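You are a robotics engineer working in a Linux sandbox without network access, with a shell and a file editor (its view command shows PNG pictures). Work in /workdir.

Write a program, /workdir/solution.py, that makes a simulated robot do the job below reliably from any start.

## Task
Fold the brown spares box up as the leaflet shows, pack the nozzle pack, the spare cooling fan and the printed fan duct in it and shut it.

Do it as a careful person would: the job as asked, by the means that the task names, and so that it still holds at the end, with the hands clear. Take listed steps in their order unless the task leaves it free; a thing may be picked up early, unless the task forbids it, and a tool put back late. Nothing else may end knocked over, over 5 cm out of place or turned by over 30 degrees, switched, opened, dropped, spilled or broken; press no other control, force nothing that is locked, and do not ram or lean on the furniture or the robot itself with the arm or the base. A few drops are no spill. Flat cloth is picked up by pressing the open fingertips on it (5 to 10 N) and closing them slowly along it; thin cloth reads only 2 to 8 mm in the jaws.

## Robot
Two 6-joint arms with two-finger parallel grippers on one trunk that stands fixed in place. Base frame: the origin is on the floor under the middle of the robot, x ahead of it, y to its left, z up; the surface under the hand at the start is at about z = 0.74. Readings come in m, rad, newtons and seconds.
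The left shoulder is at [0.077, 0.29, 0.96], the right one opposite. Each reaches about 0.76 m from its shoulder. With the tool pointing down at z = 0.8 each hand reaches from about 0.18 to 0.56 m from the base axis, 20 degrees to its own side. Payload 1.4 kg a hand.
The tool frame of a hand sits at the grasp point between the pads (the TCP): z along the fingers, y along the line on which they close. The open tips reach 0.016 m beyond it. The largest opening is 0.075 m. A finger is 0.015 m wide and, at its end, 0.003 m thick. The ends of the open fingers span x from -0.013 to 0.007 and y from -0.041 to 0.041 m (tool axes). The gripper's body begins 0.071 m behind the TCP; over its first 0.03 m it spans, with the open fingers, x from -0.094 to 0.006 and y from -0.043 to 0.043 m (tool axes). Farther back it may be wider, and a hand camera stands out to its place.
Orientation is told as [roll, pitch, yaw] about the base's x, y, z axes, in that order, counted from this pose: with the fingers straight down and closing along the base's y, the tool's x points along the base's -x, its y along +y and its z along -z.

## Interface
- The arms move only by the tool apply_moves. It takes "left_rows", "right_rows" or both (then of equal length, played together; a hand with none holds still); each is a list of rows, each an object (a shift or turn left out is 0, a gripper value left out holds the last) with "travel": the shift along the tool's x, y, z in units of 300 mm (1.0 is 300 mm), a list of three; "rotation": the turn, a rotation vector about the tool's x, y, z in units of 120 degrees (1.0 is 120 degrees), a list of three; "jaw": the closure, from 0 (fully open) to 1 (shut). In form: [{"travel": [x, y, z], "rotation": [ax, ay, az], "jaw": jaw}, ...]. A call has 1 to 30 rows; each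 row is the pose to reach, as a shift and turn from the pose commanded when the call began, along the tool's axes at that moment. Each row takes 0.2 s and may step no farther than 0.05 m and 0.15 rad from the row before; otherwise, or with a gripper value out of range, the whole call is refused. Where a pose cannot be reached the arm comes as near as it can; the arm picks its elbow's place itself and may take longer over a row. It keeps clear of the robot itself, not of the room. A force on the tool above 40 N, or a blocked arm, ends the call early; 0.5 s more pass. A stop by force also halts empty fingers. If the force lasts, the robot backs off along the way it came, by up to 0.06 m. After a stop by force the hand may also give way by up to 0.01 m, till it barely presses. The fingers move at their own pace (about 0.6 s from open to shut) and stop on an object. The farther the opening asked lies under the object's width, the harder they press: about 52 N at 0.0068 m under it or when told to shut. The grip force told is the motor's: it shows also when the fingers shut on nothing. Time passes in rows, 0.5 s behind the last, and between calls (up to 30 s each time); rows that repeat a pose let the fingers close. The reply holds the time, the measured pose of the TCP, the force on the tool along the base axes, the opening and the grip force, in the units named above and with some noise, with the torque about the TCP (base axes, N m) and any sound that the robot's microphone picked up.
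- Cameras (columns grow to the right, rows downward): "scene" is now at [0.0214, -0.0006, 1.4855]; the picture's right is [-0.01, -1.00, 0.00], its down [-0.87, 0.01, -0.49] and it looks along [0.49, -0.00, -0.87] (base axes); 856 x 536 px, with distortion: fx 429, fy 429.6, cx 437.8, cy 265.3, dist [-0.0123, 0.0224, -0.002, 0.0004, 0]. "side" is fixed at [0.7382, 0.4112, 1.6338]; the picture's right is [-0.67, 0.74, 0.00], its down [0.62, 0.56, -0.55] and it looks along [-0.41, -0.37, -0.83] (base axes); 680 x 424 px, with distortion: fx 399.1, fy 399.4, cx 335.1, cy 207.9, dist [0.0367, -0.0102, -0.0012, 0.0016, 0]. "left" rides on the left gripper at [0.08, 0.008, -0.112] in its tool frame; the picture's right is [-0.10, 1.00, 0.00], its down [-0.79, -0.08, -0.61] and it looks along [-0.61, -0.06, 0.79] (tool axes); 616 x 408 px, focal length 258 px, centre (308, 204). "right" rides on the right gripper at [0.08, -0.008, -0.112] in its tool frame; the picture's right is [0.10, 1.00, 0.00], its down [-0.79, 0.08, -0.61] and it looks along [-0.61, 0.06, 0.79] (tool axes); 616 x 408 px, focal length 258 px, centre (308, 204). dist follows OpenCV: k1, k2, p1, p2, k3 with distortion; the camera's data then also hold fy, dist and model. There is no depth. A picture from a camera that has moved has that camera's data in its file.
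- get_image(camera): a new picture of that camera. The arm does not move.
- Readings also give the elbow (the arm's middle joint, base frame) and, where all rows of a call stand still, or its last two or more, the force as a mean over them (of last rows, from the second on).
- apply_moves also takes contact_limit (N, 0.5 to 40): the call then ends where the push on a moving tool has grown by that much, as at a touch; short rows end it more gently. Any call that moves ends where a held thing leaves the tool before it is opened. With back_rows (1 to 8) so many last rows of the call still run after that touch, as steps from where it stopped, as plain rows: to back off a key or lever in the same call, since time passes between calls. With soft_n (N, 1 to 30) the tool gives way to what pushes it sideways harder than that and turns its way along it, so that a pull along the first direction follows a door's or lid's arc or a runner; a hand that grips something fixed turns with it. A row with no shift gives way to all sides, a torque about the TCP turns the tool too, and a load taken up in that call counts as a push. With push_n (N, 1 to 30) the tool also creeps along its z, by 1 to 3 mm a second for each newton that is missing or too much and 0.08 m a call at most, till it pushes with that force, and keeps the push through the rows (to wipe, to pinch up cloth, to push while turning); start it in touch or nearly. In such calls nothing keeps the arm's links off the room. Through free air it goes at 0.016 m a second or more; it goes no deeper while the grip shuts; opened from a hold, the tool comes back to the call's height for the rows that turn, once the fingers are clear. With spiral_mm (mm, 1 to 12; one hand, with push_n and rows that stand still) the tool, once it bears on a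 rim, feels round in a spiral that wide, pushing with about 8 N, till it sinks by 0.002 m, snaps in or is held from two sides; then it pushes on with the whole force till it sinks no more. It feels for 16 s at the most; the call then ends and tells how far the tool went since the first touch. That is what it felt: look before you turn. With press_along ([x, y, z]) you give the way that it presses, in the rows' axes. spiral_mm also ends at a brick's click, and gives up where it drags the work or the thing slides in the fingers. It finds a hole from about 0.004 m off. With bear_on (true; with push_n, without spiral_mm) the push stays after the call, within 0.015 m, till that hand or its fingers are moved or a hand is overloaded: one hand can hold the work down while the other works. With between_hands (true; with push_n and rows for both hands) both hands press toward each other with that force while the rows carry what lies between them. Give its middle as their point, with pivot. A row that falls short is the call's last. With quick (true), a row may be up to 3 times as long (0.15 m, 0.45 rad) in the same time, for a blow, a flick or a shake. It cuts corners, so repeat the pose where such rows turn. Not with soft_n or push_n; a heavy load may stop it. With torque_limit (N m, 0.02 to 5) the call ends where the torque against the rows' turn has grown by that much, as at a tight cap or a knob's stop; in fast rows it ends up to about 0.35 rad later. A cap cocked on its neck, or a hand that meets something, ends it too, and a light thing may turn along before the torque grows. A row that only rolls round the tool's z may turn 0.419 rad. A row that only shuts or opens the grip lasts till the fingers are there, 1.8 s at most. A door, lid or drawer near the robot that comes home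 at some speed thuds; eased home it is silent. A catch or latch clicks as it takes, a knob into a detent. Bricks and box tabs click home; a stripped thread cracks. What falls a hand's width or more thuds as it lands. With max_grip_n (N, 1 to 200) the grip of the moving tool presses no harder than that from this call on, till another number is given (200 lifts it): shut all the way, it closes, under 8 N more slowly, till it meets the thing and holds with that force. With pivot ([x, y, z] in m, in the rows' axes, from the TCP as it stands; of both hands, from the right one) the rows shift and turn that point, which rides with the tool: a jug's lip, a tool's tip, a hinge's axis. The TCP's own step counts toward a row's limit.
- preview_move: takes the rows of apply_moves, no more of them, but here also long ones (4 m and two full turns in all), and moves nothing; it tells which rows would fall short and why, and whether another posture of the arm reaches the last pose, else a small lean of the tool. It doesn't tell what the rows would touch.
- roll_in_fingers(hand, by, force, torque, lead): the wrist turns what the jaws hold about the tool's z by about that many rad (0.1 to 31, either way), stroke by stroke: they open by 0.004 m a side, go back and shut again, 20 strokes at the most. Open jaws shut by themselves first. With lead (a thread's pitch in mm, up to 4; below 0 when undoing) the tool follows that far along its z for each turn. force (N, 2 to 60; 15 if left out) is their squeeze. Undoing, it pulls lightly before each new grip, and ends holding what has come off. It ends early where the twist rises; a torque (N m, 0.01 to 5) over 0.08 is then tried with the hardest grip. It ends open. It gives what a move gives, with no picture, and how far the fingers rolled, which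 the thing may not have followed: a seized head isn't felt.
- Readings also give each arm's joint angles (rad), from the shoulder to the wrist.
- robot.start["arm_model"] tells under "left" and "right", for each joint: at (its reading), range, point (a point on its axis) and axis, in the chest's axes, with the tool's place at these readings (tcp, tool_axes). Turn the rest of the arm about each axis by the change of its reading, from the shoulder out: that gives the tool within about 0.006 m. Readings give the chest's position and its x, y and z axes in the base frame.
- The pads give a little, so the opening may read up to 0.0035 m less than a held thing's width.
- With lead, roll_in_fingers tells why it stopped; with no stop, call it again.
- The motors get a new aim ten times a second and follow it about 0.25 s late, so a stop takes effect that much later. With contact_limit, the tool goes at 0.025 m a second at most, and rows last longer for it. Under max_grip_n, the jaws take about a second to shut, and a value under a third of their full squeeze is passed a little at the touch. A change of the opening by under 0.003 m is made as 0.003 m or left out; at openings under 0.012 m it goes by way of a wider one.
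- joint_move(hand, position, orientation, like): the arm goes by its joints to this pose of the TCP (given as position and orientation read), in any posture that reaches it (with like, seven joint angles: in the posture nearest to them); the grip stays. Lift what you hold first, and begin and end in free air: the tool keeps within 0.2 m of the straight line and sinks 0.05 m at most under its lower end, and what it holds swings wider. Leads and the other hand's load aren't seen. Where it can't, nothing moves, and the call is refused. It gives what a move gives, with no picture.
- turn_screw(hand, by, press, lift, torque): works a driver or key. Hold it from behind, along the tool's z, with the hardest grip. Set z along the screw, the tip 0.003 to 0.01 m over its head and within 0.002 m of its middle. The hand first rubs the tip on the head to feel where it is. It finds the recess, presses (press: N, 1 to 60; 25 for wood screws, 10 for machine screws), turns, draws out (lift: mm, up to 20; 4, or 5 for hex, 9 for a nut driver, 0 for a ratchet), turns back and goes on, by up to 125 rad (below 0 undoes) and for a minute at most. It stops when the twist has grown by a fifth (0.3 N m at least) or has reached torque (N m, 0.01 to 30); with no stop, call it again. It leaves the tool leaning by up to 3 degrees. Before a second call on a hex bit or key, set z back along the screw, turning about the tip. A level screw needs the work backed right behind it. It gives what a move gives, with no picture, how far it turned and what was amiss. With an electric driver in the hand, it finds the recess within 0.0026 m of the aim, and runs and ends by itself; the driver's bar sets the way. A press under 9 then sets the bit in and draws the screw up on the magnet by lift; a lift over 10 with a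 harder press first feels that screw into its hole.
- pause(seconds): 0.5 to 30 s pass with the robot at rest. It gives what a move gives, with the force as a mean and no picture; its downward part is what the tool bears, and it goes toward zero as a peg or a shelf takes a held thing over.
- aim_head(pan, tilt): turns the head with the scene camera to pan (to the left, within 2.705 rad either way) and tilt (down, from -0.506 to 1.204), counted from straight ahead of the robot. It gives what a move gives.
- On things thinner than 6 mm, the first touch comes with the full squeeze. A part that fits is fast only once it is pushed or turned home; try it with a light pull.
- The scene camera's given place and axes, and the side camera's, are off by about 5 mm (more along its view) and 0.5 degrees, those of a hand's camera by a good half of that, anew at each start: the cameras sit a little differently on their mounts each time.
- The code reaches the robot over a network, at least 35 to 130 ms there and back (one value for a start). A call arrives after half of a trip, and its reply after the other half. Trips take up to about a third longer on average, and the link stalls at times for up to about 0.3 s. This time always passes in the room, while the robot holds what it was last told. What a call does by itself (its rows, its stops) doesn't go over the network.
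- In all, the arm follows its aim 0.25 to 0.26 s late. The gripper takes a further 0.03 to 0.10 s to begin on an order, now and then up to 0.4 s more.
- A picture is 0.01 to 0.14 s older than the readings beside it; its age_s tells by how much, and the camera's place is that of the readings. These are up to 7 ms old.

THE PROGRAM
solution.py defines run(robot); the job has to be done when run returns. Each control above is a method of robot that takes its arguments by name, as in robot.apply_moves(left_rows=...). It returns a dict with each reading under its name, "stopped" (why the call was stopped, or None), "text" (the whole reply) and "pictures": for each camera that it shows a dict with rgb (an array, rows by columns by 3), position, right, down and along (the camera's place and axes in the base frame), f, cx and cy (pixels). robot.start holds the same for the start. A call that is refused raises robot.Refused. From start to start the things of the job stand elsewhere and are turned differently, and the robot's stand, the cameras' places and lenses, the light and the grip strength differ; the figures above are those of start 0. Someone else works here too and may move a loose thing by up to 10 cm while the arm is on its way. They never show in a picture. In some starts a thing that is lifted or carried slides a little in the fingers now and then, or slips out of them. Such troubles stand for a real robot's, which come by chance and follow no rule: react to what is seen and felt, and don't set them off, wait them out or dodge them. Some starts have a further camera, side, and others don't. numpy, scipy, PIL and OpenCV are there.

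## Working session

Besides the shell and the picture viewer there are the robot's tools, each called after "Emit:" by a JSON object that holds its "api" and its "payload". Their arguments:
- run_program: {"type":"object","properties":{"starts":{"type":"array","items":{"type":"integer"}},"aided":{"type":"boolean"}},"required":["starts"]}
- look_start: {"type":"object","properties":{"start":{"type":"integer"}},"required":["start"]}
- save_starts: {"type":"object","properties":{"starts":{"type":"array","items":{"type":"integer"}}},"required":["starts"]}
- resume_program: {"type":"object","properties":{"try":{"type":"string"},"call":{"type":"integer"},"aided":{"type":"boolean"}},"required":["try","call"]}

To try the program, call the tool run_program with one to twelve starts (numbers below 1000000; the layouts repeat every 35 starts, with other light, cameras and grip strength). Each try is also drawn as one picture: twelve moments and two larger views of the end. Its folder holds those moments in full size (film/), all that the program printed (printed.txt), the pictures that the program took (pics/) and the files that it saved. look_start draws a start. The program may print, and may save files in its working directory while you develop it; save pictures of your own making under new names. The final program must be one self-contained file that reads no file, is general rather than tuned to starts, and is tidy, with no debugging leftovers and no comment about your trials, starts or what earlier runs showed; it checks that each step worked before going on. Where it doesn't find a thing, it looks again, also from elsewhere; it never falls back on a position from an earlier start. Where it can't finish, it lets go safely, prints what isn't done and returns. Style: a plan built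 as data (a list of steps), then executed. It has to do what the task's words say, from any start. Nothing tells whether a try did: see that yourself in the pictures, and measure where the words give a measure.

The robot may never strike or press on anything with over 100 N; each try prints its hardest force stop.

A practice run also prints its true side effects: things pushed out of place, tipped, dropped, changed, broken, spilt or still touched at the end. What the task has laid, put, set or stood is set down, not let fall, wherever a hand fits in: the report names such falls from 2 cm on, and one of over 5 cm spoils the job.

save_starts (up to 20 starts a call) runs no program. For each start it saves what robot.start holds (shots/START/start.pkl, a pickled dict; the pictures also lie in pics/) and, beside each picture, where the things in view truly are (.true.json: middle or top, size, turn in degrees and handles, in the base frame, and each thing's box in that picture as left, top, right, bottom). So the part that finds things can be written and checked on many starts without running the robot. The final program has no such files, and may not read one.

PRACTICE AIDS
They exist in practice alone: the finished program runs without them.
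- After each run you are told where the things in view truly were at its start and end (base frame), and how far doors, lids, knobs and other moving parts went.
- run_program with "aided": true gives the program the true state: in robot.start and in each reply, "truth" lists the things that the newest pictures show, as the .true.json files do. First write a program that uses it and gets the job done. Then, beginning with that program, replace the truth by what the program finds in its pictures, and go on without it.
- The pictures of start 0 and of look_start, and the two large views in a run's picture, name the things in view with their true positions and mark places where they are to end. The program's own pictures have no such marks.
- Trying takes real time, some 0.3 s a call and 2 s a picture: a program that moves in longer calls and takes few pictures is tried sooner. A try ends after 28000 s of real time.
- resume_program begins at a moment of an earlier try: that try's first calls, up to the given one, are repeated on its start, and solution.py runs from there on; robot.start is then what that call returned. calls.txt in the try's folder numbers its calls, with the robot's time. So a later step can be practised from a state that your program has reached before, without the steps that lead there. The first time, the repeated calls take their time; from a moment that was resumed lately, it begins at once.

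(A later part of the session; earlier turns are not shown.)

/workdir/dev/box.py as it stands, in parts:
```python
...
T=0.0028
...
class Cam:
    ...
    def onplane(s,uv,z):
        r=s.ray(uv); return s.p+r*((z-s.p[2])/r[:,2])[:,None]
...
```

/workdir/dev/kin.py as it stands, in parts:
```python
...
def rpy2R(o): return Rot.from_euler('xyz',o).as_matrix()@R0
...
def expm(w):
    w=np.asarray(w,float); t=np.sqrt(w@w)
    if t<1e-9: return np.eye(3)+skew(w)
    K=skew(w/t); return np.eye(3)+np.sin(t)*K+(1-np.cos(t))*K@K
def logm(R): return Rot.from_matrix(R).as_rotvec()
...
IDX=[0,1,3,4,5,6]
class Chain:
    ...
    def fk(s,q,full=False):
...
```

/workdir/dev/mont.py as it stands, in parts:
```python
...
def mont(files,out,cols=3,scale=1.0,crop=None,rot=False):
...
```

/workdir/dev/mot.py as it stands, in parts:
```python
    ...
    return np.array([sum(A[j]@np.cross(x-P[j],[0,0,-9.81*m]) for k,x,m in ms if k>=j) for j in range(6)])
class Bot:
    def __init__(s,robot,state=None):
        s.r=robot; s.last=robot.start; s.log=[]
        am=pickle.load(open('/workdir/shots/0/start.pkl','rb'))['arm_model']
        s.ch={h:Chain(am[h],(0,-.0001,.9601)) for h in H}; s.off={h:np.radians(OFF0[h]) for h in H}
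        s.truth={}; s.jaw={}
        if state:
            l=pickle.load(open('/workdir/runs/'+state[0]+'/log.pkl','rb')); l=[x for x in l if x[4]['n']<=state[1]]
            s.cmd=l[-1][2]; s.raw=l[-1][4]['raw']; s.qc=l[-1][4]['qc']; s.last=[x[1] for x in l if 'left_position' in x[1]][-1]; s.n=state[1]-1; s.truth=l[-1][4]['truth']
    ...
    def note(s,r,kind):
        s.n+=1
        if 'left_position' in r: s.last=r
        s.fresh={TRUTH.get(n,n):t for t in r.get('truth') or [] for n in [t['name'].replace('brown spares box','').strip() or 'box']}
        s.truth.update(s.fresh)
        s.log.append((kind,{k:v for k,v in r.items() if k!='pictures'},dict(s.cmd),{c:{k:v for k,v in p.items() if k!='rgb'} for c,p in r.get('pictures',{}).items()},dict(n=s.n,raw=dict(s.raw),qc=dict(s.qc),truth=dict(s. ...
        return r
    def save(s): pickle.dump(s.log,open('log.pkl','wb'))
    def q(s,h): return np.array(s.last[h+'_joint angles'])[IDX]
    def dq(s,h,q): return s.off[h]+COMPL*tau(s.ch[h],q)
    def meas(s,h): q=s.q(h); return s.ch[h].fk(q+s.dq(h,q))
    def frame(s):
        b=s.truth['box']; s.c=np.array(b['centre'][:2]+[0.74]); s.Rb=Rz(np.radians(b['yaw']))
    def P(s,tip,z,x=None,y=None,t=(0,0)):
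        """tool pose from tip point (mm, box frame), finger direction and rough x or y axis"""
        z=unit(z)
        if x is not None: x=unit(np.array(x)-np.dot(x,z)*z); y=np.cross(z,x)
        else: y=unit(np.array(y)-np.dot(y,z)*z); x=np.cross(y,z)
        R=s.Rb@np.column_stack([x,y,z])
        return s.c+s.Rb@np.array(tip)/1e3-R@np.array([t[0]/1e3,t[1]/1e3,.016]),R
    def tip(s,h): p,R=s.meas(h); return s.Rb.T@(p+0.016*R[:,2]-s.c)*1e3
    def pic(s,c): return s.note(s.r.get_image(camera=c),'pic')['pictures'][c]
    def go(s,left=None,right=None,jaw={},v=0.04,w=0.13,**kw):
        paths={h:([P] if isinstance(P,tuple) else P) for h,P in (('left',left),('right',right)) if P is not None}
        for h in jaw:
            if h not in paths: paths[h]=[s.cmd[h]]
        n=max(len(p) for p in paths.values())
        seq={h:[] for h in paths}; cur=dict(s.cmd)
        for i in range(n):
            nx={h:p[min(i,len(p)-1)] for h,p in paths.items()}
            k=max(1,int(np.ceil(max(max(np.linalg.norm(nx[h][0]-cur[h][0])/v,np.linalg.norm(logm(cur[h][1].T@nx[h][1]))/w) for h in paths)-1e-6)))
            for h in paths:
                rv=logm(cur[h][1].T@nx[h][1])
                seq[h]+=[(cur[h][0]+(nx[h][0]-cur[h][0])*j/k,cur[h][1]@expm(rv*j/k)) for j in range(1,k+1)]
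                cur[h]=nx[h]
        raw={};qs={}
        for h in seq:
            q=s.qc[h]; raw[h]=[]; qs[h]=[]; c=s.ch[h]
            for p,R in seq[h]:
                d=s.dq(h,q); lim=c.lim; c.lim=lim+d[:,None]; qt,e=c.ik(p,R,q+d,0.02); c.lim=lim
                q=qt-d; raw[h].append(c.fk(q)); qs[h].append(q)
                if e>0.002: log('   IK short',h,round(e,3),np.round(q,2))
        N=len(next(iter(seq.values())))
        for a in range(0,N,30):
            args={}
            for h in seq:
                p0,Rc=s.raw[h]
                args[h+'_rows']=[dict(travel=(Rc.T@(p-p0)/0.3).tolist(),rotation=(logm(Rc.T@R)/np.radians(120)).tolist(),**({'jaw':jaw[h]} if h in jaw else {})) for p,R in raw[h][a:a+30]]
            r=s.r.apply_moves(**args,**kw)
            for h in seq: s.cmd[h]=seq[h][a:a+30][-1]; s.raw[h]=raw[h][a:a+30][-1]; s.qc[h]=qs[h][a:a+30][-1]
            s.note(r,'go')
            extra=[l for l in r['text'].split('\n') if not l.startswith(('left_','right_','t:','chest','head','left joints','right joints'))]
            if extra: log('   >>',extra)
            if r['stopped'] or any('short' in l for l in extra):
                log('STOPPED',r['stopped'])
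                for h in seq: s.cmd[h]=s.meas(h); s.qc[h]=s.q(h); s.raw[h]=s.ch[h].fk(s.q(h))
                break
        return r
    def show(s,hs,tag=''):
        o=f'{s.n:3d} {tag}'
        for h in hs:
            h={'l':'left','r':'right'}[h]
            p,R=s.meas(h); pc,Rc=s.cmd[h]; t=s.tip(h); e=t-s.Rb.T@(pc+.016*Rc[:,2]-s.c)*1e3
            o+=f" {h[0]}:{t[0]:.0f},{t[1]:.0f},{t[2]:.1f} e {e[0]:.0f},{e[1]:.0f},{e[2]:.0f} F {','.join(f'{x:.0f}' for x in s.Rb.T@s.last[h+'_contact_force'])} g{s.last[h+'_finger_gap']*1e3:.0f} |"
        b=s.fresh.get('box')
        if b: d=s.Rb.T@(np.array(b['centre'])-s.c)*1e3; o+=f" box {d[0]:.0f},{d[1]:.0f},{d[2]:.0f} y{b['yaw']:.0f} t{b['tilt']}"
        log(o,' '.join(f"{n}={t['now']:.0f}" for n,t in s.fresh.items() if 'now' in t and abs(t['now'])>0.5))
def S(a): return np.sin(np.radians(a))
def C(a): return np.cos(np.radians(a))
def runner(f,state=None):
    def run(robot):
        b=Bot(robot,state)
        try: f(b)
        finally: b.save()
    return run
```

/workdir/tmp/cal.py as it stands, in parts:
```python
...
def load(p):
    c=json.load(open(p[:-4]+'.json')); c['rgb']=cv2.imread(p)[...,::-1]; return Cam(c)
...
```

Emit:
{"api": "run_program", "payload": {"starts": [0], "aided": true}}

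```text
start 0: the program ran to its end; ended at 35 s after 36 calls; force stops 0; side effects: none; picture: runs/005_start0/film.png
truly, at the start (base frame, m): brown spares box middle [0.389, 0.134, 0.741], turned -5.0 degrees; nozzle pack middle [0.34, -0.228, 0.758], turned 111.0 degrees; brown spares box inside top [0.389, 0.136, 0.743], turned -5.0 degrees; spare cooling fan middle [0.499, -0.167, 0.759], turned 111.0 degrees; printed fan duct middle [0.42, -0.198, 0.759], turned 111.0 degrees; spares order board middle [0.424, -0.196, 0.744], turned 111.0 degrees; brown spares box left side middle [0.278, 0.144, 0.741], turned to -0.0 degrees (shut 90.0, open 0.0); brown spares box left front ear middle [0.27, 0.049, 0.741], turned to -0.0 degrees (shut 90.0, open 0.0); brown spares box left back ear middle [0.286, 0.237, 0.741], turned to 0.0 degrees (shut 90.0, open 0.0); brown spares box front wall middle [0.381, 0.041, 0.741], turned to -0.0 degrees (shut 90.0, open 0.0); brown spares box back wall middle [0.397, 0.228, 0.741], turned to -0.0 degrees (shut 90.0, open 0.0); brown spares box inner wall middle [0.376, -0.014, 0.741], turned to 0.0 degrees (shut 90.0, open 0.0); brown spares box wall top middle [0.379, 0.013, 0.741], turned to -0.0 degrees (shut 90.0, open 0.0); brown spares box left lid wing middle [0.305, 0.327, 0.741], turned to 0.0 degrees (shut 90.0, open 0.0); brown spares box right side middle [0.5, 0.125, 0.741], turned to -0.0 degrees (shut 90.0, open 0.0); brown spares box lid middle [0.404, 0.316, 0.741], turned to -0.0 degrees (shut 90.0, open 0.0)
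truly, at the end (base frame, m): brown spares box middle [0.389, 0.134, 0.741], turned -5.0 degrees; nozzle pack middle [0.34, -0.228, 0.758], turned 111.0 degrees; brown spares box inside top [0.389, 0.136, 0.743], turned -5.0 degrees; spare cooling fan middle [0.499, -0.167, 0.759], turned 111.0 degrees; printed fan duct middle [0.42, -0.198, 0.759], turned 111.0 degrees; brown spares box front wall middle [0.381, 0.041, 0.741], turned to -0.0 degrees (shut 90.0, open 0.0); brown spares box right side middle [0.5, 0.125, 0.741], turned to -0.0 degrees (shut 90.0, open 0.0); brown spares box right front ear middle [0.491, 0.03, 0.741], turned to -0.0 degrees (shut 90.0, open 0.0); brown spares box wall top middle [0.379, 0.013, 0.741], turned to -0.0 degrees (shut 90.0, open 0.0); brown spares box left side middle [0.278, 0.144, 0.741], turned to -0.0 degrees (shut 90.0, open 0.0); brown spares box inner wall middle [0.376, -0.014, 0.741], turned to 0.0 degrees (shut 90.0, open 0.0); brown spares box left back ear middle [0.286, 0.237, 0.741], turned to 0.0 degrees (shut 90.0, open 0.0); brown spares box back wall middle [0.397, 0.228, 0.741], turned to -0.0 degrees (shut 90.0, open 0.0); brown spares box left front ear middle [0.27, 0.049, 0.741], turned to -0.0 degrees (shut 90.0, open 0.0); brown spares box right back ear middle [0.507, 0.218, 0.741], turned to 0.0 degrees (shut 90.0, open 0.0); brown spares box left lid wing middle [0.305, 0.327, 0.741], turned to 0.0 degrees (shut 90.0, open 0.0)
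truly, parts that move: brown spares box left side turns from 90 (shut) to 0 (open) degrees: -0 at the start, -0 to -0 on the way, -0 at the end; brown spares box left front ear turns from 90 (shut) to 0 (open) degrees: -0 at the start, -0 to -0 on the way, -0 at the end; brown spares box left back ear turns from 90 (shut) to 0 (open) degrees: 0 at the start, 0 to 0 on the way, 0 at the end; brown spares box front wall turns from 90 (shut) to 0 (open) degrees: -0 at the start, -0 to -0 on the way, -0 at the end; brown spares box back wall turns from 90 (shut) to 0 (open) degrees: -0 at the start, -0 to -0 on the way, -0 at the end; brown spares box inner wall turns from 90 (shut) to 0 (open) degrees: 0 at the start, 0 to 0 on the way, 0 at the end; brown spares box wall top turns from 90 (shut) to 0 (open) degrees: -0 at the start, -0 to -0 on the way, -0 at the end; brown spares box left lid wing turns from 90 (shut) to 0 (open) degrees: 0 at the start, 0 to 0 on the way, 0 at the end
```

```bash
cd /workdir; cat > last.sh <<'EOF'
#!/bin/bash
ls -d /workdir/runs/* | sort | tail -1
EOF
chmod +x last.sh; cat $(./last.sh)/log.txt; python3 dev/mont.py $(./last.sh)/pics/0{0[1-9],[1-9]?}_*.png -c 3 -s 1.5 --crop 180 130 560 400
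```

```text
  1  l:-156,11,119.3 e -1,1,-1 F 2,-3,1 g0 | r:41,-31,151.8 e 1,-1,2 F -4,-5,-2 g0 | box 0,0,1 y-5 t0 
   >> ["left hand out of reach, approached as far as the arm can: row 2 (row 2: the arm would meet the robot's body; short by 0.006 m and 0.0 rad)"]
STOPPED None
  2  l:-155,9,77.8 e 0,0,0 F -1,0,2 g0 | r:41,-31,89.3 e 0,0,0 F 1,3,1 g0 | box 0,0,1 y-5 t0 
   >> ["left hand out of reach, approached as far as the arm can: row 1 (row 1: the arm would meet the robot's body; short by 0.032 m and 0.0 rad)"]
STOPPED None
  4  l:-155,9,77.8 e 0,0,0 F -1,-0,1 g0 | r:40,-31,48.0 e 0,0,0 F -2,-2,0 g0 | box 0,0,1 y-5 t0 
   >> ["left hand out of reach, approached as far as the arm can: row 1 (row 1: the arm would meet the robot's body; short by 0.035 m and 0.0 rad)"]
STOPPED None
  5  l:-155,9,77.8 e 0,0,0 F -1,-1,1 g0 | r:41,-30,27.8 e 0,0,0 F 0,1,1 g0 | box 0,0,1 y-5 t0 
   >> ["left hand out of reach, approached as far as the arm can: row 1 (row 1: the arm would meet the robot's body; short by 0.038 m and 0.0 rad)"]
STOPPED None
  6  l:-155,9,77.8 e 0,0,0 F -1,-0,2 g0 | r:41,-31,14.0 e 0,0,0 F 3,3,0 g0 | box 0,0,1 y-5 t0 
   >> ["left hand out of reach, approached as far as the arm can: row 1 (row 1: the arm would meet the robot's body; short by 0.026 m and 0.0 rad)"]
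STOPPED None
  7  l:-155,9,77.8 e 0,0,0 F -0,0,1 g0 | r:39,-29,7.7 e 0,0,0 F 2,1,1 g0 | box 0,0,1 y-5 t0 
   >> ["left hand out of reach, approached as far as the arm can: row 1 (row 1: the arm would meet the robot's body; short by 0.026 m and 0.0 rad)"]
STOPPED None
  8  l:-155,9,77.8 e 0,0,0 F -0,1,0 g0 | r:40,-29,2.7 e 0,0,0 F -3,-5,1 g0 | box 0,0,1 y-5 t0 
   >> ["left hand out of reach, approached as far as the arm can: row 1 (row 1: the arm would meet the robot's body; short by 0.026 m and 0.0 rad)"]
STOPPED None
  9  l:-155,9,77.8 e 0,0,0 F -0,-0,1 g0 | r:40,-29,2.7 e 0,0,0 F 0,-0,0 g0 | box 0,0,1 y-5 t0 
   >> ["left hand out of reach, approached as far as the arm can: row 1 (row 1: the arm would meet the robot's body; short by 0.026 m and 0.0 rad)"]
STOPPED None
 10  l:-155,9,77.8 e 0,0,0 F -0,0,2 g0 | r:40,-29,2.7 e 0,0,0 F 0,0,0 g0 | box 0,0,1 y-5 t0 
   >> ["left hand out of reach, approached as far as the arm can: row 1 (row 1: the arm would meet the robot's body; short by 0.027 m and 0.0 rad)"]
STOPPED None
 11  l:-155,9,77.8 e 0,0,0 F -1,1,0 g0 | r:40,-29,2.7 e 0,0,0 F -1,-1,0 g0 | box 0,0,1 y-5 t0 
   >> ["left hand out of reach, approached as far as the arm can: row 1 (row 1: the arm would meet the robot's body; short by 0.027 m and 0.0 rad)"]
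STOPPED None
 12  l:-155,9,77.8 e 0,0,0 F -1,-0,0 g0 | r:40,-29,2.7 e 0,0,0 F -1,1,1 g0 | box 0,0,1 y-5 t0 
   >> ["left hand out of reach, approached as far as the arm can: row 1 (row 1: the arm would meet the robot's body; short by 0.027 m and 0.0 rad)"]
STOPPED None
 14  l:-155,9,77.8 e 0,0,0 F -0,-1,1 g0 | box 0,0,1 y-5 t0 
   >> ["left hand out of reach, approached as far as the arm can: row 1 (row 1: the arm would meet the robot's body; short by 0.037 m and 0.0 rad)"]
STOPPED None
 15  l:-155,9,77.8 e 0,0,0 F -1,-1,0 g0 | box 0,0,1 y-5 t0 
   >> ["left hand out of reach, approached as far as the arm can: row 1 (row 1: the arm would meet the robot's body; short by 0.035 m and 0.0 rad)"]
STOPPED None
 16  l:-155,9,77.8 e 0,0,0 F -1,0,2 g0 | box 0,0,1 y-5 t0 
   >> ["left hand out of reach, approached as far as the arm can: row 1 (row 1: the arm would meet the robot's body; short by 0.033 m and 0.0 rad)"]
STOPPED None
 17  l:-155,9,77.8 e 0,0,0 F -0,-0,1 g0 | box 0,0,1 y-5 t0 
 19  l:-155,9,77.8 e 0,0,0 F -0,-0,1 g0 | box 0,0,1 y-5 t0 
   >> ["left hand out of reach, approached as far as the arm can: row 1 (row 1: the arm would meet the robot's body; short by 0.009 m and 0.0 rad)"]
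STOPPED None
 20  l:-155,9,77.8 e 0,0,0 F -1,0,1 g0 | box 0,0,1 y-5 t0 
   >> ["left hand out of reach, approached as far as the arm can: row 1 (row 1: the arm would meet the robot's body; short by 0.009 m and 0.0 rad)"]
STOPPED None
 21  l:-155,9,77.8 e 0,0,0 F -1,-0,0 g0 | box 0,0,1 y-5 t0 
   >> ["left hand out of reach, approached as far as the arm can: row 1 (row 1: the arm would meet the robot's body; short by 0.008 m and 0.0 rad)"]
STOPPED None
 22 rel l:-155,9,77.8 e 0,0,0 F -1,-1,1 g0 | box 0,0,1 y-5 t0 
   >> ["left hand out of reach, approached as far as the arm can: row 1 (row 1: the arm would meet the robot's body; short by 0.009 m and 0.0 rad)"]
STOPPED None
 23  l:-155,9,77.8 e 0,0,0 F -0,-0,1 g0 | box 0,0,1 y-5 t0 
   >> ["left hand out of reach, approached as far as the arm can: row 1 (row 1: the arm would meet the robot's body; short by 0.009 m and 0.0 rad)"]
STOPPED None
 25 rel l:-155,9,77.8 e 0,0,0 F 0,-1,2 g0 | box 0,0,1 y-5 t0 
   >> ["left hand out of reach, approached as far as the arm can: row 1 (row 1: the arm would meet the robot's body; short by 0.009 m and 0.0 rad)"]
STOPPED None
 26  l:-155,9,77.8 e 0,0,0 F -1,0,1 g0 | box 0,0,1 y-5 t0 
   >> ["left hand out of reach, approached as far as the arm can: row 1 (row 1: the arm would meet the robot's body; short by 0.009 m and 0.0 rad)"]
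STOPPED None
 28 rel l:-155,9,77.8 e 0,0,0 F 0,0,1 g0 | box 0,0,1 y-5 t0 
   >> ["left hand out of reach, approached as far as the arm can: row 1 (row 1: the arm would meet the robot's body; short by 0.009 m and 0.0 rad)"]
STOPPED None
 29  l:-155,9,77.8 e 0,0,0 F -1,-0,0 g0 | box 0,0,1 y-5 t0 
   >> ["left hand out of reach, approached as far as the arm can: row 1 (row 1: the arm would meet the robot's body; short by 0.01 m and 0.0 rad)"]
STOPPED None
 31 rel l:-155,9,77.8 e 0,0,0 F -0,1,-0 g0 | box 0,0,1 y-5 t0 
   >> ["left hand out of reach, approached as far as the arm can: row 1 (row 1: the arm would meet the robot's body; short by 0.01 m and 0.0 rad)"]
STOPPED None
 32  l:-155,9,77.8 e 0,0,0 F -1,0,1 g0 | box 0,0,1 y-5 t0 
   >> ["left hand out of reach, approached as far as the arm can: row 1 (row 1: the arm would meet the robot's body; short by 0.009 m and 0.0 rad)"]
STOPPED None
 34 rel l:-155,9,77.8 e 0,0,0 F -0,-1,1 g0 | box 0,0,1 y-5 t0 
 35  l:-155,9,77.8 e 0,0,0 F 0,-0,1 g0 | box 0,0,1 y-5 t0 
 36  l:-155,9,77.8 e 0,0,0 F 0,-0,1 g0 | box 0,0,1 y-5 t0 
```

View /workdir/tmp/a.png

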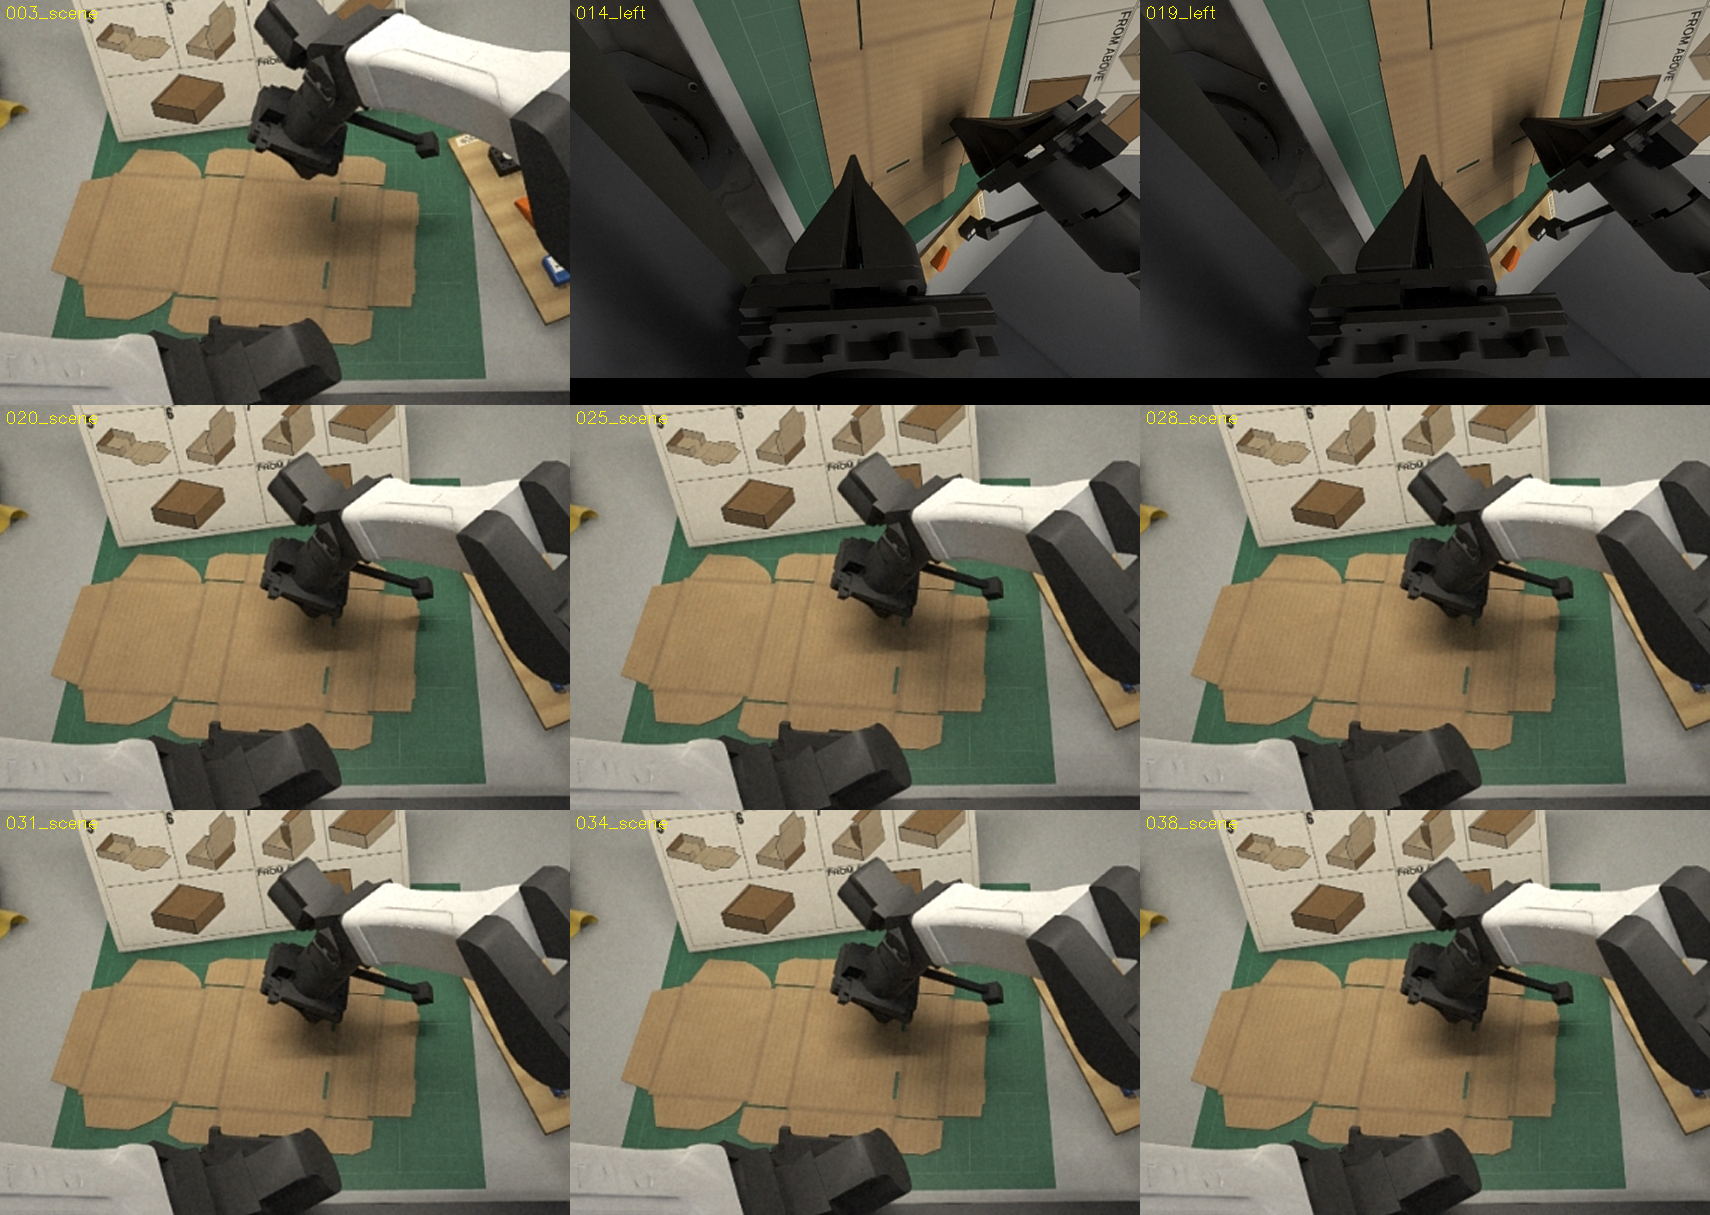

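```bash
cd /workdir; python3 - <<'EOF'
import re
s=open('dev/mot.py').read()
s=s.replace("""s.raw[h]=s.ch[h].fk(s.q(h))
                break""","""s.raw[h]=s.ch[h].fk(s.q(h))
                if not kw: raise Abort()
                break""").replace("class Bot:","class Abort(Exception): pass\nclass Bot:").replace("        finally: b.save()","        except Abort: b.pic('scene'); b.pic('side')\n        finally: b.save()")
open('dev/mot.py','w').write(s)
import sys,json; sys.path.insert(0,'dev')
from box import *
c=Cam(json.load(open('shots/4/pics/000_scene.json')))
for z in (0.873,0.893): print(np.round(c.onplane([[300,385],[450,392],[560,398]],z),3))
EOF
cat > solution.py <<'EOF'
import sys; sys.path.insert(0,'/workdir/dev')
from mot import *
def f(b):
    b.frame(); P=b.P
    # probe the body limit
    p0,Rc=b.raw['left']
    for name,o in (('yaw0',[0,0,0]),('yaw-90',[0,0,-1.57]),('yaw-90 tilt20',[0.35,0,-1.57]),('pitch-20',[0,-.35,0])):
        R=rpy2R(o); rows=[dict(travel=(Rc.T@(np.array([x,0.12,0.76])-p0)/.3).tolist(),rotation=(logm(Rc.T@R)/np.radians(120)).tolist()) for x in np.arange(0.34,0.12,-0.01)]
        t=b.note(b.r.preview_move(left_rows=rows),'prev')['text']; log(name,t[:60],t[t.find('(row'):][:70])
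    zr=(0,S(30),-C(30)); xr=(0,-1,0)
    zl=(S(5),0,-C(5)); xl=(0,1,0)
    b.go(left=P((-147,10,120),zl,xl),right=P((40,-30,150),zr,xr),jaw={'left':1,'right':1}); b.show('lr')
    b.go(left=P((-147,10,20),zl,xl),right=P((40,-30,20),zr,xr)); b.show('lr')
    b.pic('scene')
    for z in (5,0,-5,-10): b.go(left=P((-147,10,max(z,-5)),zl,xl),right=P((40,-30,z),zr,xr)); b.show('lr')
    for x in (-137,-132,-127): b.go(left=P((x,10,-3),zl,xl)); b.show('lr')
    b.pic('left')
    for z in (1,5,10,15): b.go(left=P((-127,10,z),zl,xl)); b.show('l')
    b.pic('left');b.pic('scene'); b.show('l')
    def arc(a,r=30): return P((-86.5-r*C(a)-5*S(a),10,1.4+r*S(a)-5*C(a)),zl,xl)
    for a in (30,60):
        b.go(left=arc(a,40),v=.01); b.show('l')
    b.go(left=P((-150,10,25),zl,xl),v=.01); b.show('l','rel')
    for a in (90,105,120,135):
        b.go(left=[arc(x,35) for x in range(60,a+1,15)],v=.01); b.show('l')
        if a==120: b.pic('scene'); b.pic('left')
        b.go(left=P((-130,10,35),zl,xl),v=.01); b.show('l','rel')
    b.note(b.r.pause(seconds=10),'p'); b.show('l')
    b.pic('scene'); b.show('l')
run=runner(f)
EOF
cat > v.sh <<'EOF'
#!/bin/bash
d=$(/workdir/last.sh); echo $d; cat $d/log.txt; tail -5 $d/printed.txt
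python3 /workdir/dev/mont.py $(ls $d/pics/*.png | grep -v /000_) -c ${1:-3} -s ${2:-1.2} --crop 180 130 560 400
EOF
chmod +x v.sh
```

```text
[[ 0.131  0.258  0.873]
 [ 0.141 -0.008  0.873]
 [ 0.146 -0.198  0.873]]
[[ 0.128  0.25   0.893]
 [ 0.137 -0.007  0.893]
 [ 0.142 -0.192  0.893]]
```

Emit:
{"api": "run_program", "payload": {"starts": [0], "aided": true}}

```text
start 0: the program ran to its end; ended at 27 s after 31 calls; force stops 0; side effects: none; picture: runs/006_start0/film.png
truly, at the start (base frame, m): brown spares box middle [0.389, 0.134, 0.741], turned -5.0 degrees; nozzle pack middle [0.34, -0.228, 0.758], turned 111.0 degrees; brown spares box inside top [0.389, 0.136, 0.743], turned -5.0 degrees; spare cooling fan middle [0.499, -0.167, 0.759], turned 111.0 degrees; printed fan duct middle [0.42, -0.198, 0.759], turned 111.0 degrees; spares order board middle [0.424, -0.196, 0.744], turned 111.0 degrees; brown spares box left side middle [0.278, 0.144, 0.741], turned to -0.0 degrees (shut 90.0, open 0.0); brown spares box left front ear middle [0.27, 0.049, 0.741], turned to -0.0 degrees (shut 90.0, open 0.0); brown spares box left back ear middle [0.286, 0.237, 0.741], turned to 0.0 degrees (shut 90.0, open 0.0); brown spares box front wall middle [0.381, 0.041, 0.741], turned to -0.0 degrees (shut 90.0, open 0.0); brown spares box back wall middle [0.397, 0.228, 0.741], turned to -0.0 degrees (shut 90.0, open 0.0); brown spares box inner wall middle [0.376, -0.014, 0.741], turned to 0.0 degrees (shut 90.0, open 0.0); brown spares box wall top middle [0.379, 0.013, 0.741], turned to -0.0 degrees (shut 90.0, open 0.0); brown spares box left lid wing middle [0.305, 0.327, 0.741], turned to 0.0 degrees (shut 90.0, open 0.0); brown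 spares box right side middle [0.5, 0.125, 0.741], turned to -0.0 degrees (shut 90.0, open 0.0); brown spares box lid middle [0.404, 0.316, 0.741], turned to -0.0 degrees (shut 90.0, open 0.0)
truly, at the end (base frame, m): brown spares box middle [0.395, 0.133, 0.742], turned -4.0 degrees; nozzle pack middle [0.34, -0.228, 0.758], turned 111.0 degrees; brown spares box inside top [0.395, 0.135, 0.743], turned -4.0 degrees; spare cooling fan middle [0.499, -0.167, 0.759], turned 111.0 degrees; printed fan duct middle [0.42, -0.198, 0.759], turned 111.0 degrees; brown spares box left side middle [0.284, 0.141, 0.742], turned to -0.0 degrees (shut 90.0, open 0.0); brown spares box front wall middle [0.388, 0.04, 0.742], turned to -0.0 degrees (shut 90.0, open 0.0); brown spares box right side middle [0.506, 0.126, 0.742], turned to 0.0 degrees (shut 90.0, open 0.0); brown spares box wall top middle [0.386, 0.012, 0.742], turned to -0.0 degrees (shut 90.0, open 0.0); brown spares box left back ear middle [0.291, 0.234, 0.742], turned to 0.0 degrees (shut 90.0, open 0.0); brown spares box right front ear middle [0.499, 0.031, 0.742], turned to 0.0 degrees (shut 90.0, open 0.0); brown spares box inner wall middle [0.384, -0.015, 0.742], turned to -0.0 degrees (shut 90.0, open 0.0); brown spares box left front ear middle [0.277, 0.047, 0.742], turned to 0.0 degrees (shut 90.0, open 0.0); brown spares box back wall middle [0.402, 0.227, 0.742], turned to -0.0 degrees (shut 90.0, open 0.0); brown spares box right back ear middle [0.512, 0.219, 0.742], turned to 0.0 degrees (shut 90.0, open 0.0); brown spares box left lid wing middle [0.308, 0.325, 0.742], turned to -0.0 degrees (shut 90.0, open 0.0)
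truly, parts that move: brown spares box left side turns from 90 (shut) to 0 (open) degrees: -0 at the start, -0 to -0 on the way, -0 at the end; brown spares box left front ear turns from 90 (shut) to 0 (open) degrees: -0 at the start, -0 to -0 on the way, 0 at the end; brown spares box left back ear turns from 90 (shut) to 0 (open) degrees: 0 at the start, 0 to 0 on the way, 0 at the end; brown spares box front wall turns from 90 (shut) to 0 (open) degrees: -0 at the start, -0 to -0 on the way, -0 at the end; brown spares box back wall turns from 90 (shut) to 0 (open) degrees: -0 at the start, -0 to -0 on the way, -0 at the end; brown spares box inner wall turns from 90 (shut) to 0 (open) degrees: 0 at the start, 0 to 0 on the way, -0 at the end; brown spares box wall top turns from 90 (shut) to 0 (open) degrees: -0 at the start, -0 to -0 on the way, -0 at the end; brown spares box left lid wing turns from 90 (shut) to 0 (open) degrees: 0 at the start, 0 to 0 on the way, -0 at the end
```

```bash
cd /workdir; ./v.sh
```

```text
/workdir/runs/006_start0
yaw0 left hand would fall short: row 19, 20, 21, 22, 23 (row 19:  (row 19: the arm would meet the robot's body; short by 0.011 m and 0.0
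yaw-90 left hand would fall short: row 13, 14, 15, 16, 17, 18, 19,  (row 13: the arm would meet the robot's body; short by 0.007 m and 0.0
yaw-90 tilt20 left hand would fall short: row 11, 12, 13, 14, 15, 16, 17,  (row 11: the arm would meet the robot's body; short by 0.008 m and 0.0
pitch-20 left hand would fall short: row 6, 7, 8, 9, 10, 11, 12, 13,  (row 6: the arm would meet the robot's body; short by 0.013 m and 0.0 
  5  l:-147,10,120.4 e 0,0,0 F 3,-2,1 g0 | r:41,-31,152.0 e 1,-1,2 F -8,-8,-3 g0 | box 0,0,1 y-5 t0 
  6  l:-146,9,21.7 e 1,-1,2 F -0,-0,3 g0 | r:42,-29,22.9 e 2,1,3 F -2,-2,1 g0 | box 0,0,1 y-5 t0 
  8  l:-146,9,6.2 e 1,-1,1 F -0,-1,1 g0 | r:42,-29,8.7 e 2,1,4 F -0,0,1 g0 | box 0,0,1 y-5 t0 
  9  l:-146,10,1.0 e 1,-0,1 F -0,0,1 g0 | r:42,-29,4.7 e 2,1,5 F 0,-0,1 g0 | box 0,0,1 y-5 t0 
 10  l:-145,9,0.2 e 2,-1,5 F -1,-1,8 g0 | r:43,-28,1.7 e 3,2,7 F -0,0,1 g0 | box 0,0,2 y-5 t0 
 11  l:-146,9,0.2 e 1,-1,5 F -1,0,8 g0 | r:43,-28,1.6 e 3,2,12 F -0,-1,2 g0 | box -0,1,2 y-5 t0 
 12  l:-145,10,0.1 e -8,0,3 F -5,3,9 g0 | r:43,-28,1.6 e 3,2,12 F 0,0,2 g0 | box -0,1,2 y-5 t0 
 13  l:-144,10,0.1 e -12,0,3 F -5,-1,6 g0 | r:43,-28,1.6 e 3,2,12 F 0,1,1 g0 | box -0,1,2 y-5 t0 
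 14  l:-144,11,-0.1 e -17,1,3 F -6,-1,8 g0 | r:43,-28,1.6 e 3,2,12 F 1,1,3 g0 | box -0,1,2 y-5 t0 
 16  l:-137,12,0.6 e -10,2,-0 F -1,1,2 g0 | box 1,0,2 y-5 t0 
 17  l:-132,9,2.5 e -5,-1,-2 F -0,-2,-2 g0 | box 5,0,2 y-4 t0 
 18  l:-131,8,7.5 e -4,-2,-3 F 0,0,-4 g0 | box 6,-0,2 y-4 t0 
 19  l:-129,9,12.8 e -2,-1,-2 F -0,-1,-2 g0 | box 6,-0,2 y-4 t0 
 21  l:-129,9,12.8 e -2,-1,-2 F -0,-1,-2 g0 | box 6,-0,2 y-4 t0 
 22  l:-126,8,15.0 e -3,-2,-2 F -2,-0,-1 g0 | box 6,-0,2 y-4 t0 
 23  l:-114,9,31.1 e -3,-1,-2 F -3,2,0 g0 | box 6,-0,2 y-4 t0 
 24 rel l:-151,11,24.0 e -1,1,-1 F 2,-1,-1 g0 | box 6,-0,2 y-4 t0 
 25  l:-92,11,37.0 e -0,1,1 F -2,1,0 g0 | box 6,-0,2 y-4 t0 
 26 rel l:-131,11,33.3 e -1,1,-2 F 2,-1,-1 g0 | box 6,-0,2 y-4 t0 
 27  l:-82,10,37.1 e 0,-0,1 F -2,1,0 g0 | box 6,-0,2 y-4 t0 
 28 rel l:-130,11,34.0 e -0,1,-1 F 3,-1,-1 g0 | box 6,-0,2 y-4 t0 
   >> ['left hand out of reach, approached as far as the arm can: row 7 (row 7: the arm would meet the other arm; short by 0.005 m and 0.0 rad)']
STOPPED None
```

View /workdir/tmp/a.png

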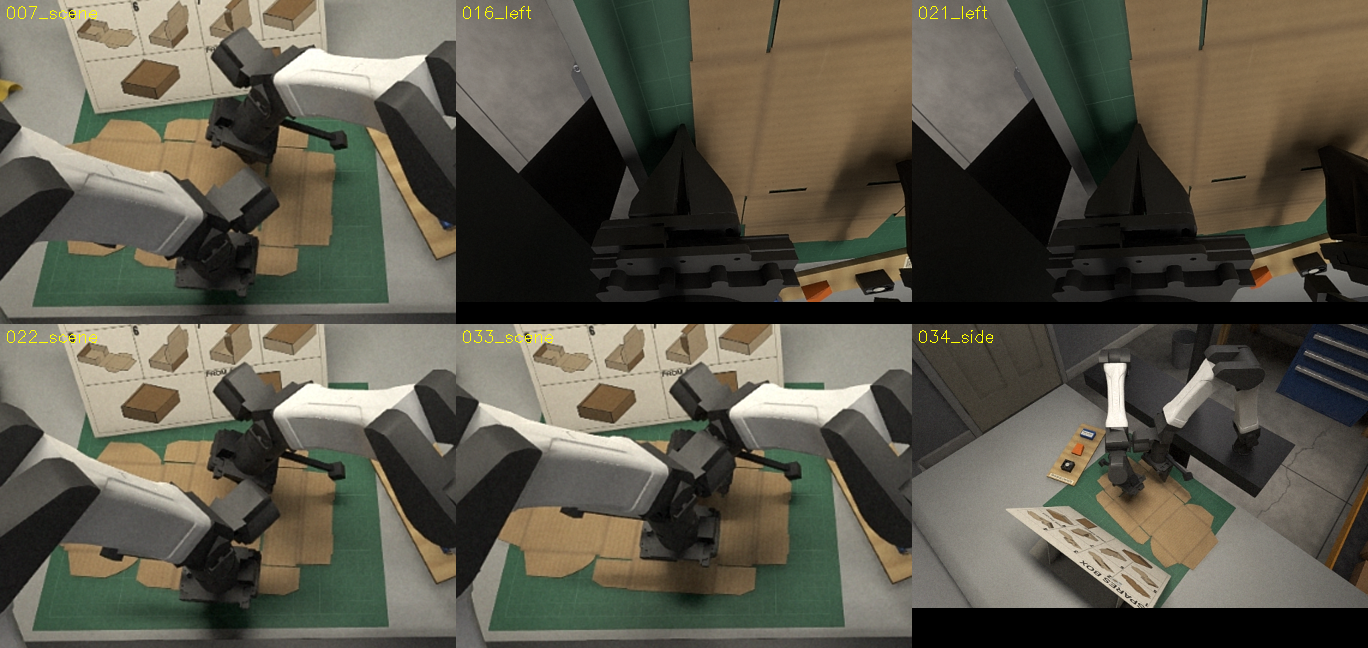

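```bash
cd /workdir
python3 - <<'EOF'
import sys,pickle; sys.path.insert(0,'dev')
from kin import *
am=pickle.load(open('shots/0/start.pkl','rb'))['arm_model']
X=[];Y=[]
for l in pickle.load(open('runs/006_start0/log.pkl','rb'))[:29]:
    if l[0]!='go': continue
    for h in('left','right'):
        c=Chain(am[h]); q=np.array(l[1][h+'_joint angles'])[IDX]; J=c.fk(q,True)[2]
        X.append(q-l[4]['qc'][h]); Y.append(J.T@np.r_[l[1][h+'_contact_force'],l[1][h+'_ft_torque']])
X=np.array(X);Y=np.array(Y)
for j in range(6):
    a=np.polyfit(X[:,j],Y[:,j],1); print(j,np.round(a,2),'res',np.round(np.std(Y[:,j]-np.polyval(a,X[:,j])),2),'range',np.round([Y[:,j].min(),Y[:,j].max()],2))
EOF
```

```text
0 [43.94  0.07] res 0.26 range [-0.56  0.94]
1 [5.088e+01 1.000e-02] res 0.48 range [-1.62  1.98]
2 [141.58   0.25] res 0.56 range [-1.22  3.45]
3 [9.92 0.02] res 0.6 range [-0.68  2.76]
4 [ 7.91 -0.06] res 0.13 range [-0.46  0.24]
5 [11.35 -0.02] res 0.08 range [-0.17  0.36]
```

```bash
cd /workdir; python3 - <<'EOF'
s=open('dev/mot.py').read()
s=s.replace("def P(s,tip,z,x=None,y=None,t=(0,0)):","def P(s,tip,z,x=None,y=None,t=(0,0),g=None):")
s=s.replace(".016]),R\n",".016]),R,g\n")
s=s.replace("return s.ch[h].fk(q+s.dq(h,q))","return s.ch[h].fk(q+s.dq(h,q))+(s.last[h+'_finger_gap']*1e3,)")
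s=s.replace("p,R=s.meas(h)","p,R,_=s.meas(h)").replace("pc,Rc=s.cmd[h]","pc,Rc,_=s.cmd[h]")
s=s.replace("""            k=max(1,int(np.ceil(max(max(""","""            nx={h:(P[0],P[1],75*(1-jaw[h]) if h in jaw else cur[h][2] if P[2] is None else P[2]) for h,P in nx.items()}
            k=max(1,int(np.ceil(max(max(abs(nx[h][2]-cur[h][2])/gv,""")
s=s.replace("cur[h][1]@expm(rv*j/k)) for","cur[h][1]@expm(rv*j/k),cur[h][2]+(nx[h][2]-cur[h][2])*j/k) for")
s=s.replace("v=0.04,w=0.13,**kw","v=0.04,w=0.13,gv=75,**kw").replace("for p,R in seq[h]:","for p,R,g in seq[h]:")
s=s.replace("**({'jaw':jaw[h]} if h in jaw else {})) for p,R in raw[h][a:a+30]]","jaw=float(np.clip(1-P[2]/75,0,1))) for (p,R),P in zip(raw[h][a:a+30],seq[h][a:a+30])]")
open('dev/mot.py','w').write(s)
EOF
cat > solution.py <<'EOF'
import sys; sys.path.insert(0,'/workdir/dev')
from mot import *
def f(b):
    b.frame(); P=b.P
    xl=(0,1,0)
    def Q(x,z,lean,g): return P((x,0,z),(-S(lean),0,-C(lean)),xl,t=(-3,g/2),g=g)
    b.go(left=Q(-67,100,-2,75),right=P((0,-400,250),(0,0,-1),(-1,0,0)))
    b.go(left=Q(-67,15,-2,75)); b.show('l')
    b.go(left=Q(-67,-3,-2,75),v=.005); b.show('l')
    b.go(left=Q(-70,-3,-2,66),gv=3); b.show('l'); b.pic('left')
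    for x,le,g in ((-73,2,63),(-76,6,60),(-79,10,56),(-82,14,50),(-84,18,40),(-85,18,30),(-85,15,20),(-85,10,12),(-85,5,3),(-85,0,3)):
        b.go(left=Q(x,-3,le,g),gv=3); b.show('l')
        if g in(60,50,30,12): b.pic('left')
    b.go(left=Q(-85,5,0,3)); b.go(left=Q(-55,5,0,60),gv=10); b.show('l','rel')
    for le in (15,30,45):
        b.go(left=Q(-85,0,le,4),gv=10); b.show('l',le)
        b.go(left=Q(-85,5,0,4)); b.go(left=Q(-55,5,0,60),gv=10); b.show('l','rel')
    b.note(b.r.pause(seconds=10),'p'); b.show('l')
    b.pic('left');b.pic('scene'); b.show('l')
run=runner(f)
EOF
```

```text
(no output)
```

Emit:
{"api": "run_program", "payload": {"starts": [0], "aided": true}}

```text
start 0: the program ran to its end; ended at 51 s after 33 calls; force stops 0; side effects: none; picture: runs/007_start0/film.png
truly, at the start (base frame, m): brown spares box middle [0.389, 0.134, 0.741], turned -5.0 degrees; nozzle pack middle [0.34, -0.228, 0.758], turned 111.0 degrees; brown spares box inside top [0.389, 0.136, 0.743], turned -5.0 degrees; spare cooling fan middle [0.499, -0.167, 0.759], turned 111.0 degrees; printed fan duct middle [0.42, -0.198, 0.759], turned 111.0 degrees; spares order board middle [0.424, -0.196, 0.744], turned 111.0 degrees; brown spares box left side middle [0.278, 0.144, 0.741], turned to -0.0 degrees (shut 90.0, open 0.0); brown spares box left front ear middle [0.27, 0.049, 0.741], turned to -0.0 degrees (shut 90.0, open 0.0); brown spares box left back ear middle [0.286, 0.237, 0.741], turned to 0.0 degrees (shut 90.0, open 0.0); brown spares box front wall middle [0.381, 0.041, 0.741], turned to -0.0 degrees (shut 90.0, open 0.0); brown spares box back wall middle [0.397, 0.228, 0.741], turned to -0.0 degrees (shut 90.0, open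 0.0); brown spares box inner wall middle [0.376, -0.014, 0.741], turned to 0.0 degrees (shut 90.0, open 0.0); brown spares box wall top middle [0.379, 0.013, 0.741], turned to -0.0 degrees (shut 90.0, open 0.0); brown spares box left lid wing middle [0.305, 0.327, 0.741], turned to 0.0 degrees (shut 90.0, open 0.0); brown spares box right side middle [0.5, 0.125, 0.741], turned to -0.0 degrees (shut 90.0, open 0.0); brown spares box lid middle [0.404, 0.316, 0.741], turned to -0.0 degrees (shut 90.0, open 0.0)
truly, at the end (base frame, m): brown spares box middle [0.377, 0.137, 0.742], turned -7.0 degrees; nozzle pack middle [0.34, -0.228, 0.758], turned 111.0 degrees; brown spares box inside top [0.377, 0.138, 0.743], turned -7.0 degrees; spare cooling fan middle [0.499, -0.167, 0.759], turned 111.0 degrees; printed fan duct middle [0.42, -0.198, 0.759], turned 111.0 degrees; brown spares box left side middle [0.267, 0.15, 0.742], turned to 1.3 degrees (shut 90.0, open 0.0); brown spares box left back ear middle [0.278, 0.242, 0.742], turned to 0.0 degrees (shut 90.0, open 0.0); brown spares box left front ear middle [0.256, 0.055, 0.742], turned to -0.0 degrees (shut 90.0, open 0.0); brown spares box back wall middle [0.388, 0.23, 0.741], turned to -0.0 degrees (shut 90.0, open 0.0); brown spares box front wall middle [0.366, 0.044, 0.742], turned to 0.0 degrees (shut 90.0, open 0.0); brown spares box wall top middle [0.363, 0.016, 0.742], turned to 0.0 degrees (shut 90.0, open 0.0); brown spares box inner wall middle [0.36, -0.011, 0.742], turned to 0.0 degrees (shut 90.0, open 0.0); brown spares box left lid wing middle [0.299, 0.332, 0.742], turned to 0.0 degrees (shut 90.0, open 0.0); brown spares box right side middle [0.487, 0.124, 0.742], turned to 0.0 degrees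 (shut 90.0, open 0.0); brown spares box lid middle [0.398, 0.318, 0.741], turned to 0.0 degrees (shut 90.0, open 0.0); brown spares box right back ear middle [0.498, 0.216, 0.742], turned to 0.0 degrees (shut 90.0, open 0.0)
truly, parts that move: brown spares box left side turns from 90 (shut) to 0 (open) degrees: -0 at the start, -0 to 1.3 on the way, 1.3 at the end; brown spares box left front ear turns from 90 (shut) to 0 (open) degrees: -0 at the start, -0 to -0 on the way, -0 at the end; brown spares box left back ear turns from 90 (shut) to 0 (open) degrees: 0 at the start, 0 to 0 on the way, 0 at the end; brown spares box front wall turns from 90 (shut) to 0 (open) degrees: -0 at the start, -0 to -0 on the way, 0 at the end; brown spares box back wall turns from 90 (shut) to 0 (open) degrees: -0 at the start, -0 to -0 on the way, -0 at the end; brown spares box inner wall turns from 90 (shut) to 0 (open) degrees: 0 at the start, 0 to 0 on the way, 0 at the end; brown spares box wall top turns from 90 (shut) to 0 (open) degrees: -0 at the start, -0 to -0 on the way, 0 at the end; brown spares box left lid wing turns from 90 (shut) to 0 (open) degrees: 0 at the start, 0 to 0 on the way, 0 at the end
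```

```bash
cd /workdir; ./v.sh 3 0.8
```

```text
/workdir/runs/007_start0
  2  l:-102,3,15.8 e 2,-0,2 F -0,0,2 g75 | box 0,0,1 y-5 t0 
  3  l:-102,2,1.2 e 2,-1,6 F -1,-0,6 g75 | box 0,0,1 y-5 t0 
  4  l:-101,2,1.6 e 2,-1,6 F -1,0,6 g66 | box 1,0,1 y-5 t0 
  6  l:-102,3,2.8 e 3,-0,5 F -5,1,5 g63 | box 2,0,1 y-5 t0 sideL=1
  7  l:-101,3,4.6 e 5,-0,4 F -2,1,3 g60 | box 2,0,1 y-5 t0 sideL=1
  9  l:-101,3,6.3 e 6,-0,4 F -3,1,3 g57 | box 1,0,1 y-5 t0 sideL=1
 10  l:-100,3,7.1 e 6,-0,4 F -1,0,3 g50 | box -1,-0,1 y-5 t0 sideL=1
 12  l:-99,2,7.2 e 4,-1,4 F -1,-1,3 g39 | box -3,-0,1 y-5 t0 sideL=1
 13  l:-98,2,5.5 e 2,-1,4 F -2,1,2 g29 | box -4,-0,1 y-6 t0 sideL=1
 15  l:-96,2,4.2 e -1,-1,5 F 1,-1,2 g19 | box -6,-1,1 y-6 t0 sideL=1
 16  l:-94,2,2.9 e -3,-1,5 F -0,-1,1 g12 | box -7,-1,1 y-6 t0 sideL=1
 18  l:-91,3,2.6 e -4,-0,5 F 2,-2,-2 g6 | box -7,0,1 y-6 t0 sideL=1
 19  l:-90,1,2.0 e -3,-2,5 F 1,-2,6 g3 | box -7,0,1 y-6 t0 sideL=1
 21 rel l:-87,3,3.6 e -2,0,-1 F 0,1,0 g60 | box -6,0,2 y-6 t0 sideL=1
 22 15 l:-87,4,2.1 e 0,1,2 F -3,1,2 g4 | box -7,0,1 y-6 t0 sideL=1
 24 rel l:-87,4,3.7 e -2,1,-1 F -0,1,-1 g60 | box -7,0,2 y-6 t0 sideL=1
 25 30 l:-86,2,2.4 e 0,-1,1 F -3,2,1 g3 | box -8,0,2 y-6 t0 sideL=1
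 27 rel l:-85,4,5.4 e -0,1,0 F -5,2,1 g60 | box -9,1,2 y-6 t0 sideL=1
 28 45 l:-86,3,2.5 e 0,0,1 F -5,2,1 g4 | box -10,1,2 y-6 t0 sideL=1
 30 rel l:-86,3,5.4 e -1,0,0 F -1,1,-0 g60 | box -12,2,2 y-7 t0 sideL=1
 31  l:-86,3,5.5 e -1,0,1 F -1,-0,0 g60 | box -12,2,2 y-7 t0 sideL=1
 33  l:-86,3,5.5 e -1,0,1 F -1,-0,0 g60 | box -12,2,2 y-7 t0 sideL=1
```

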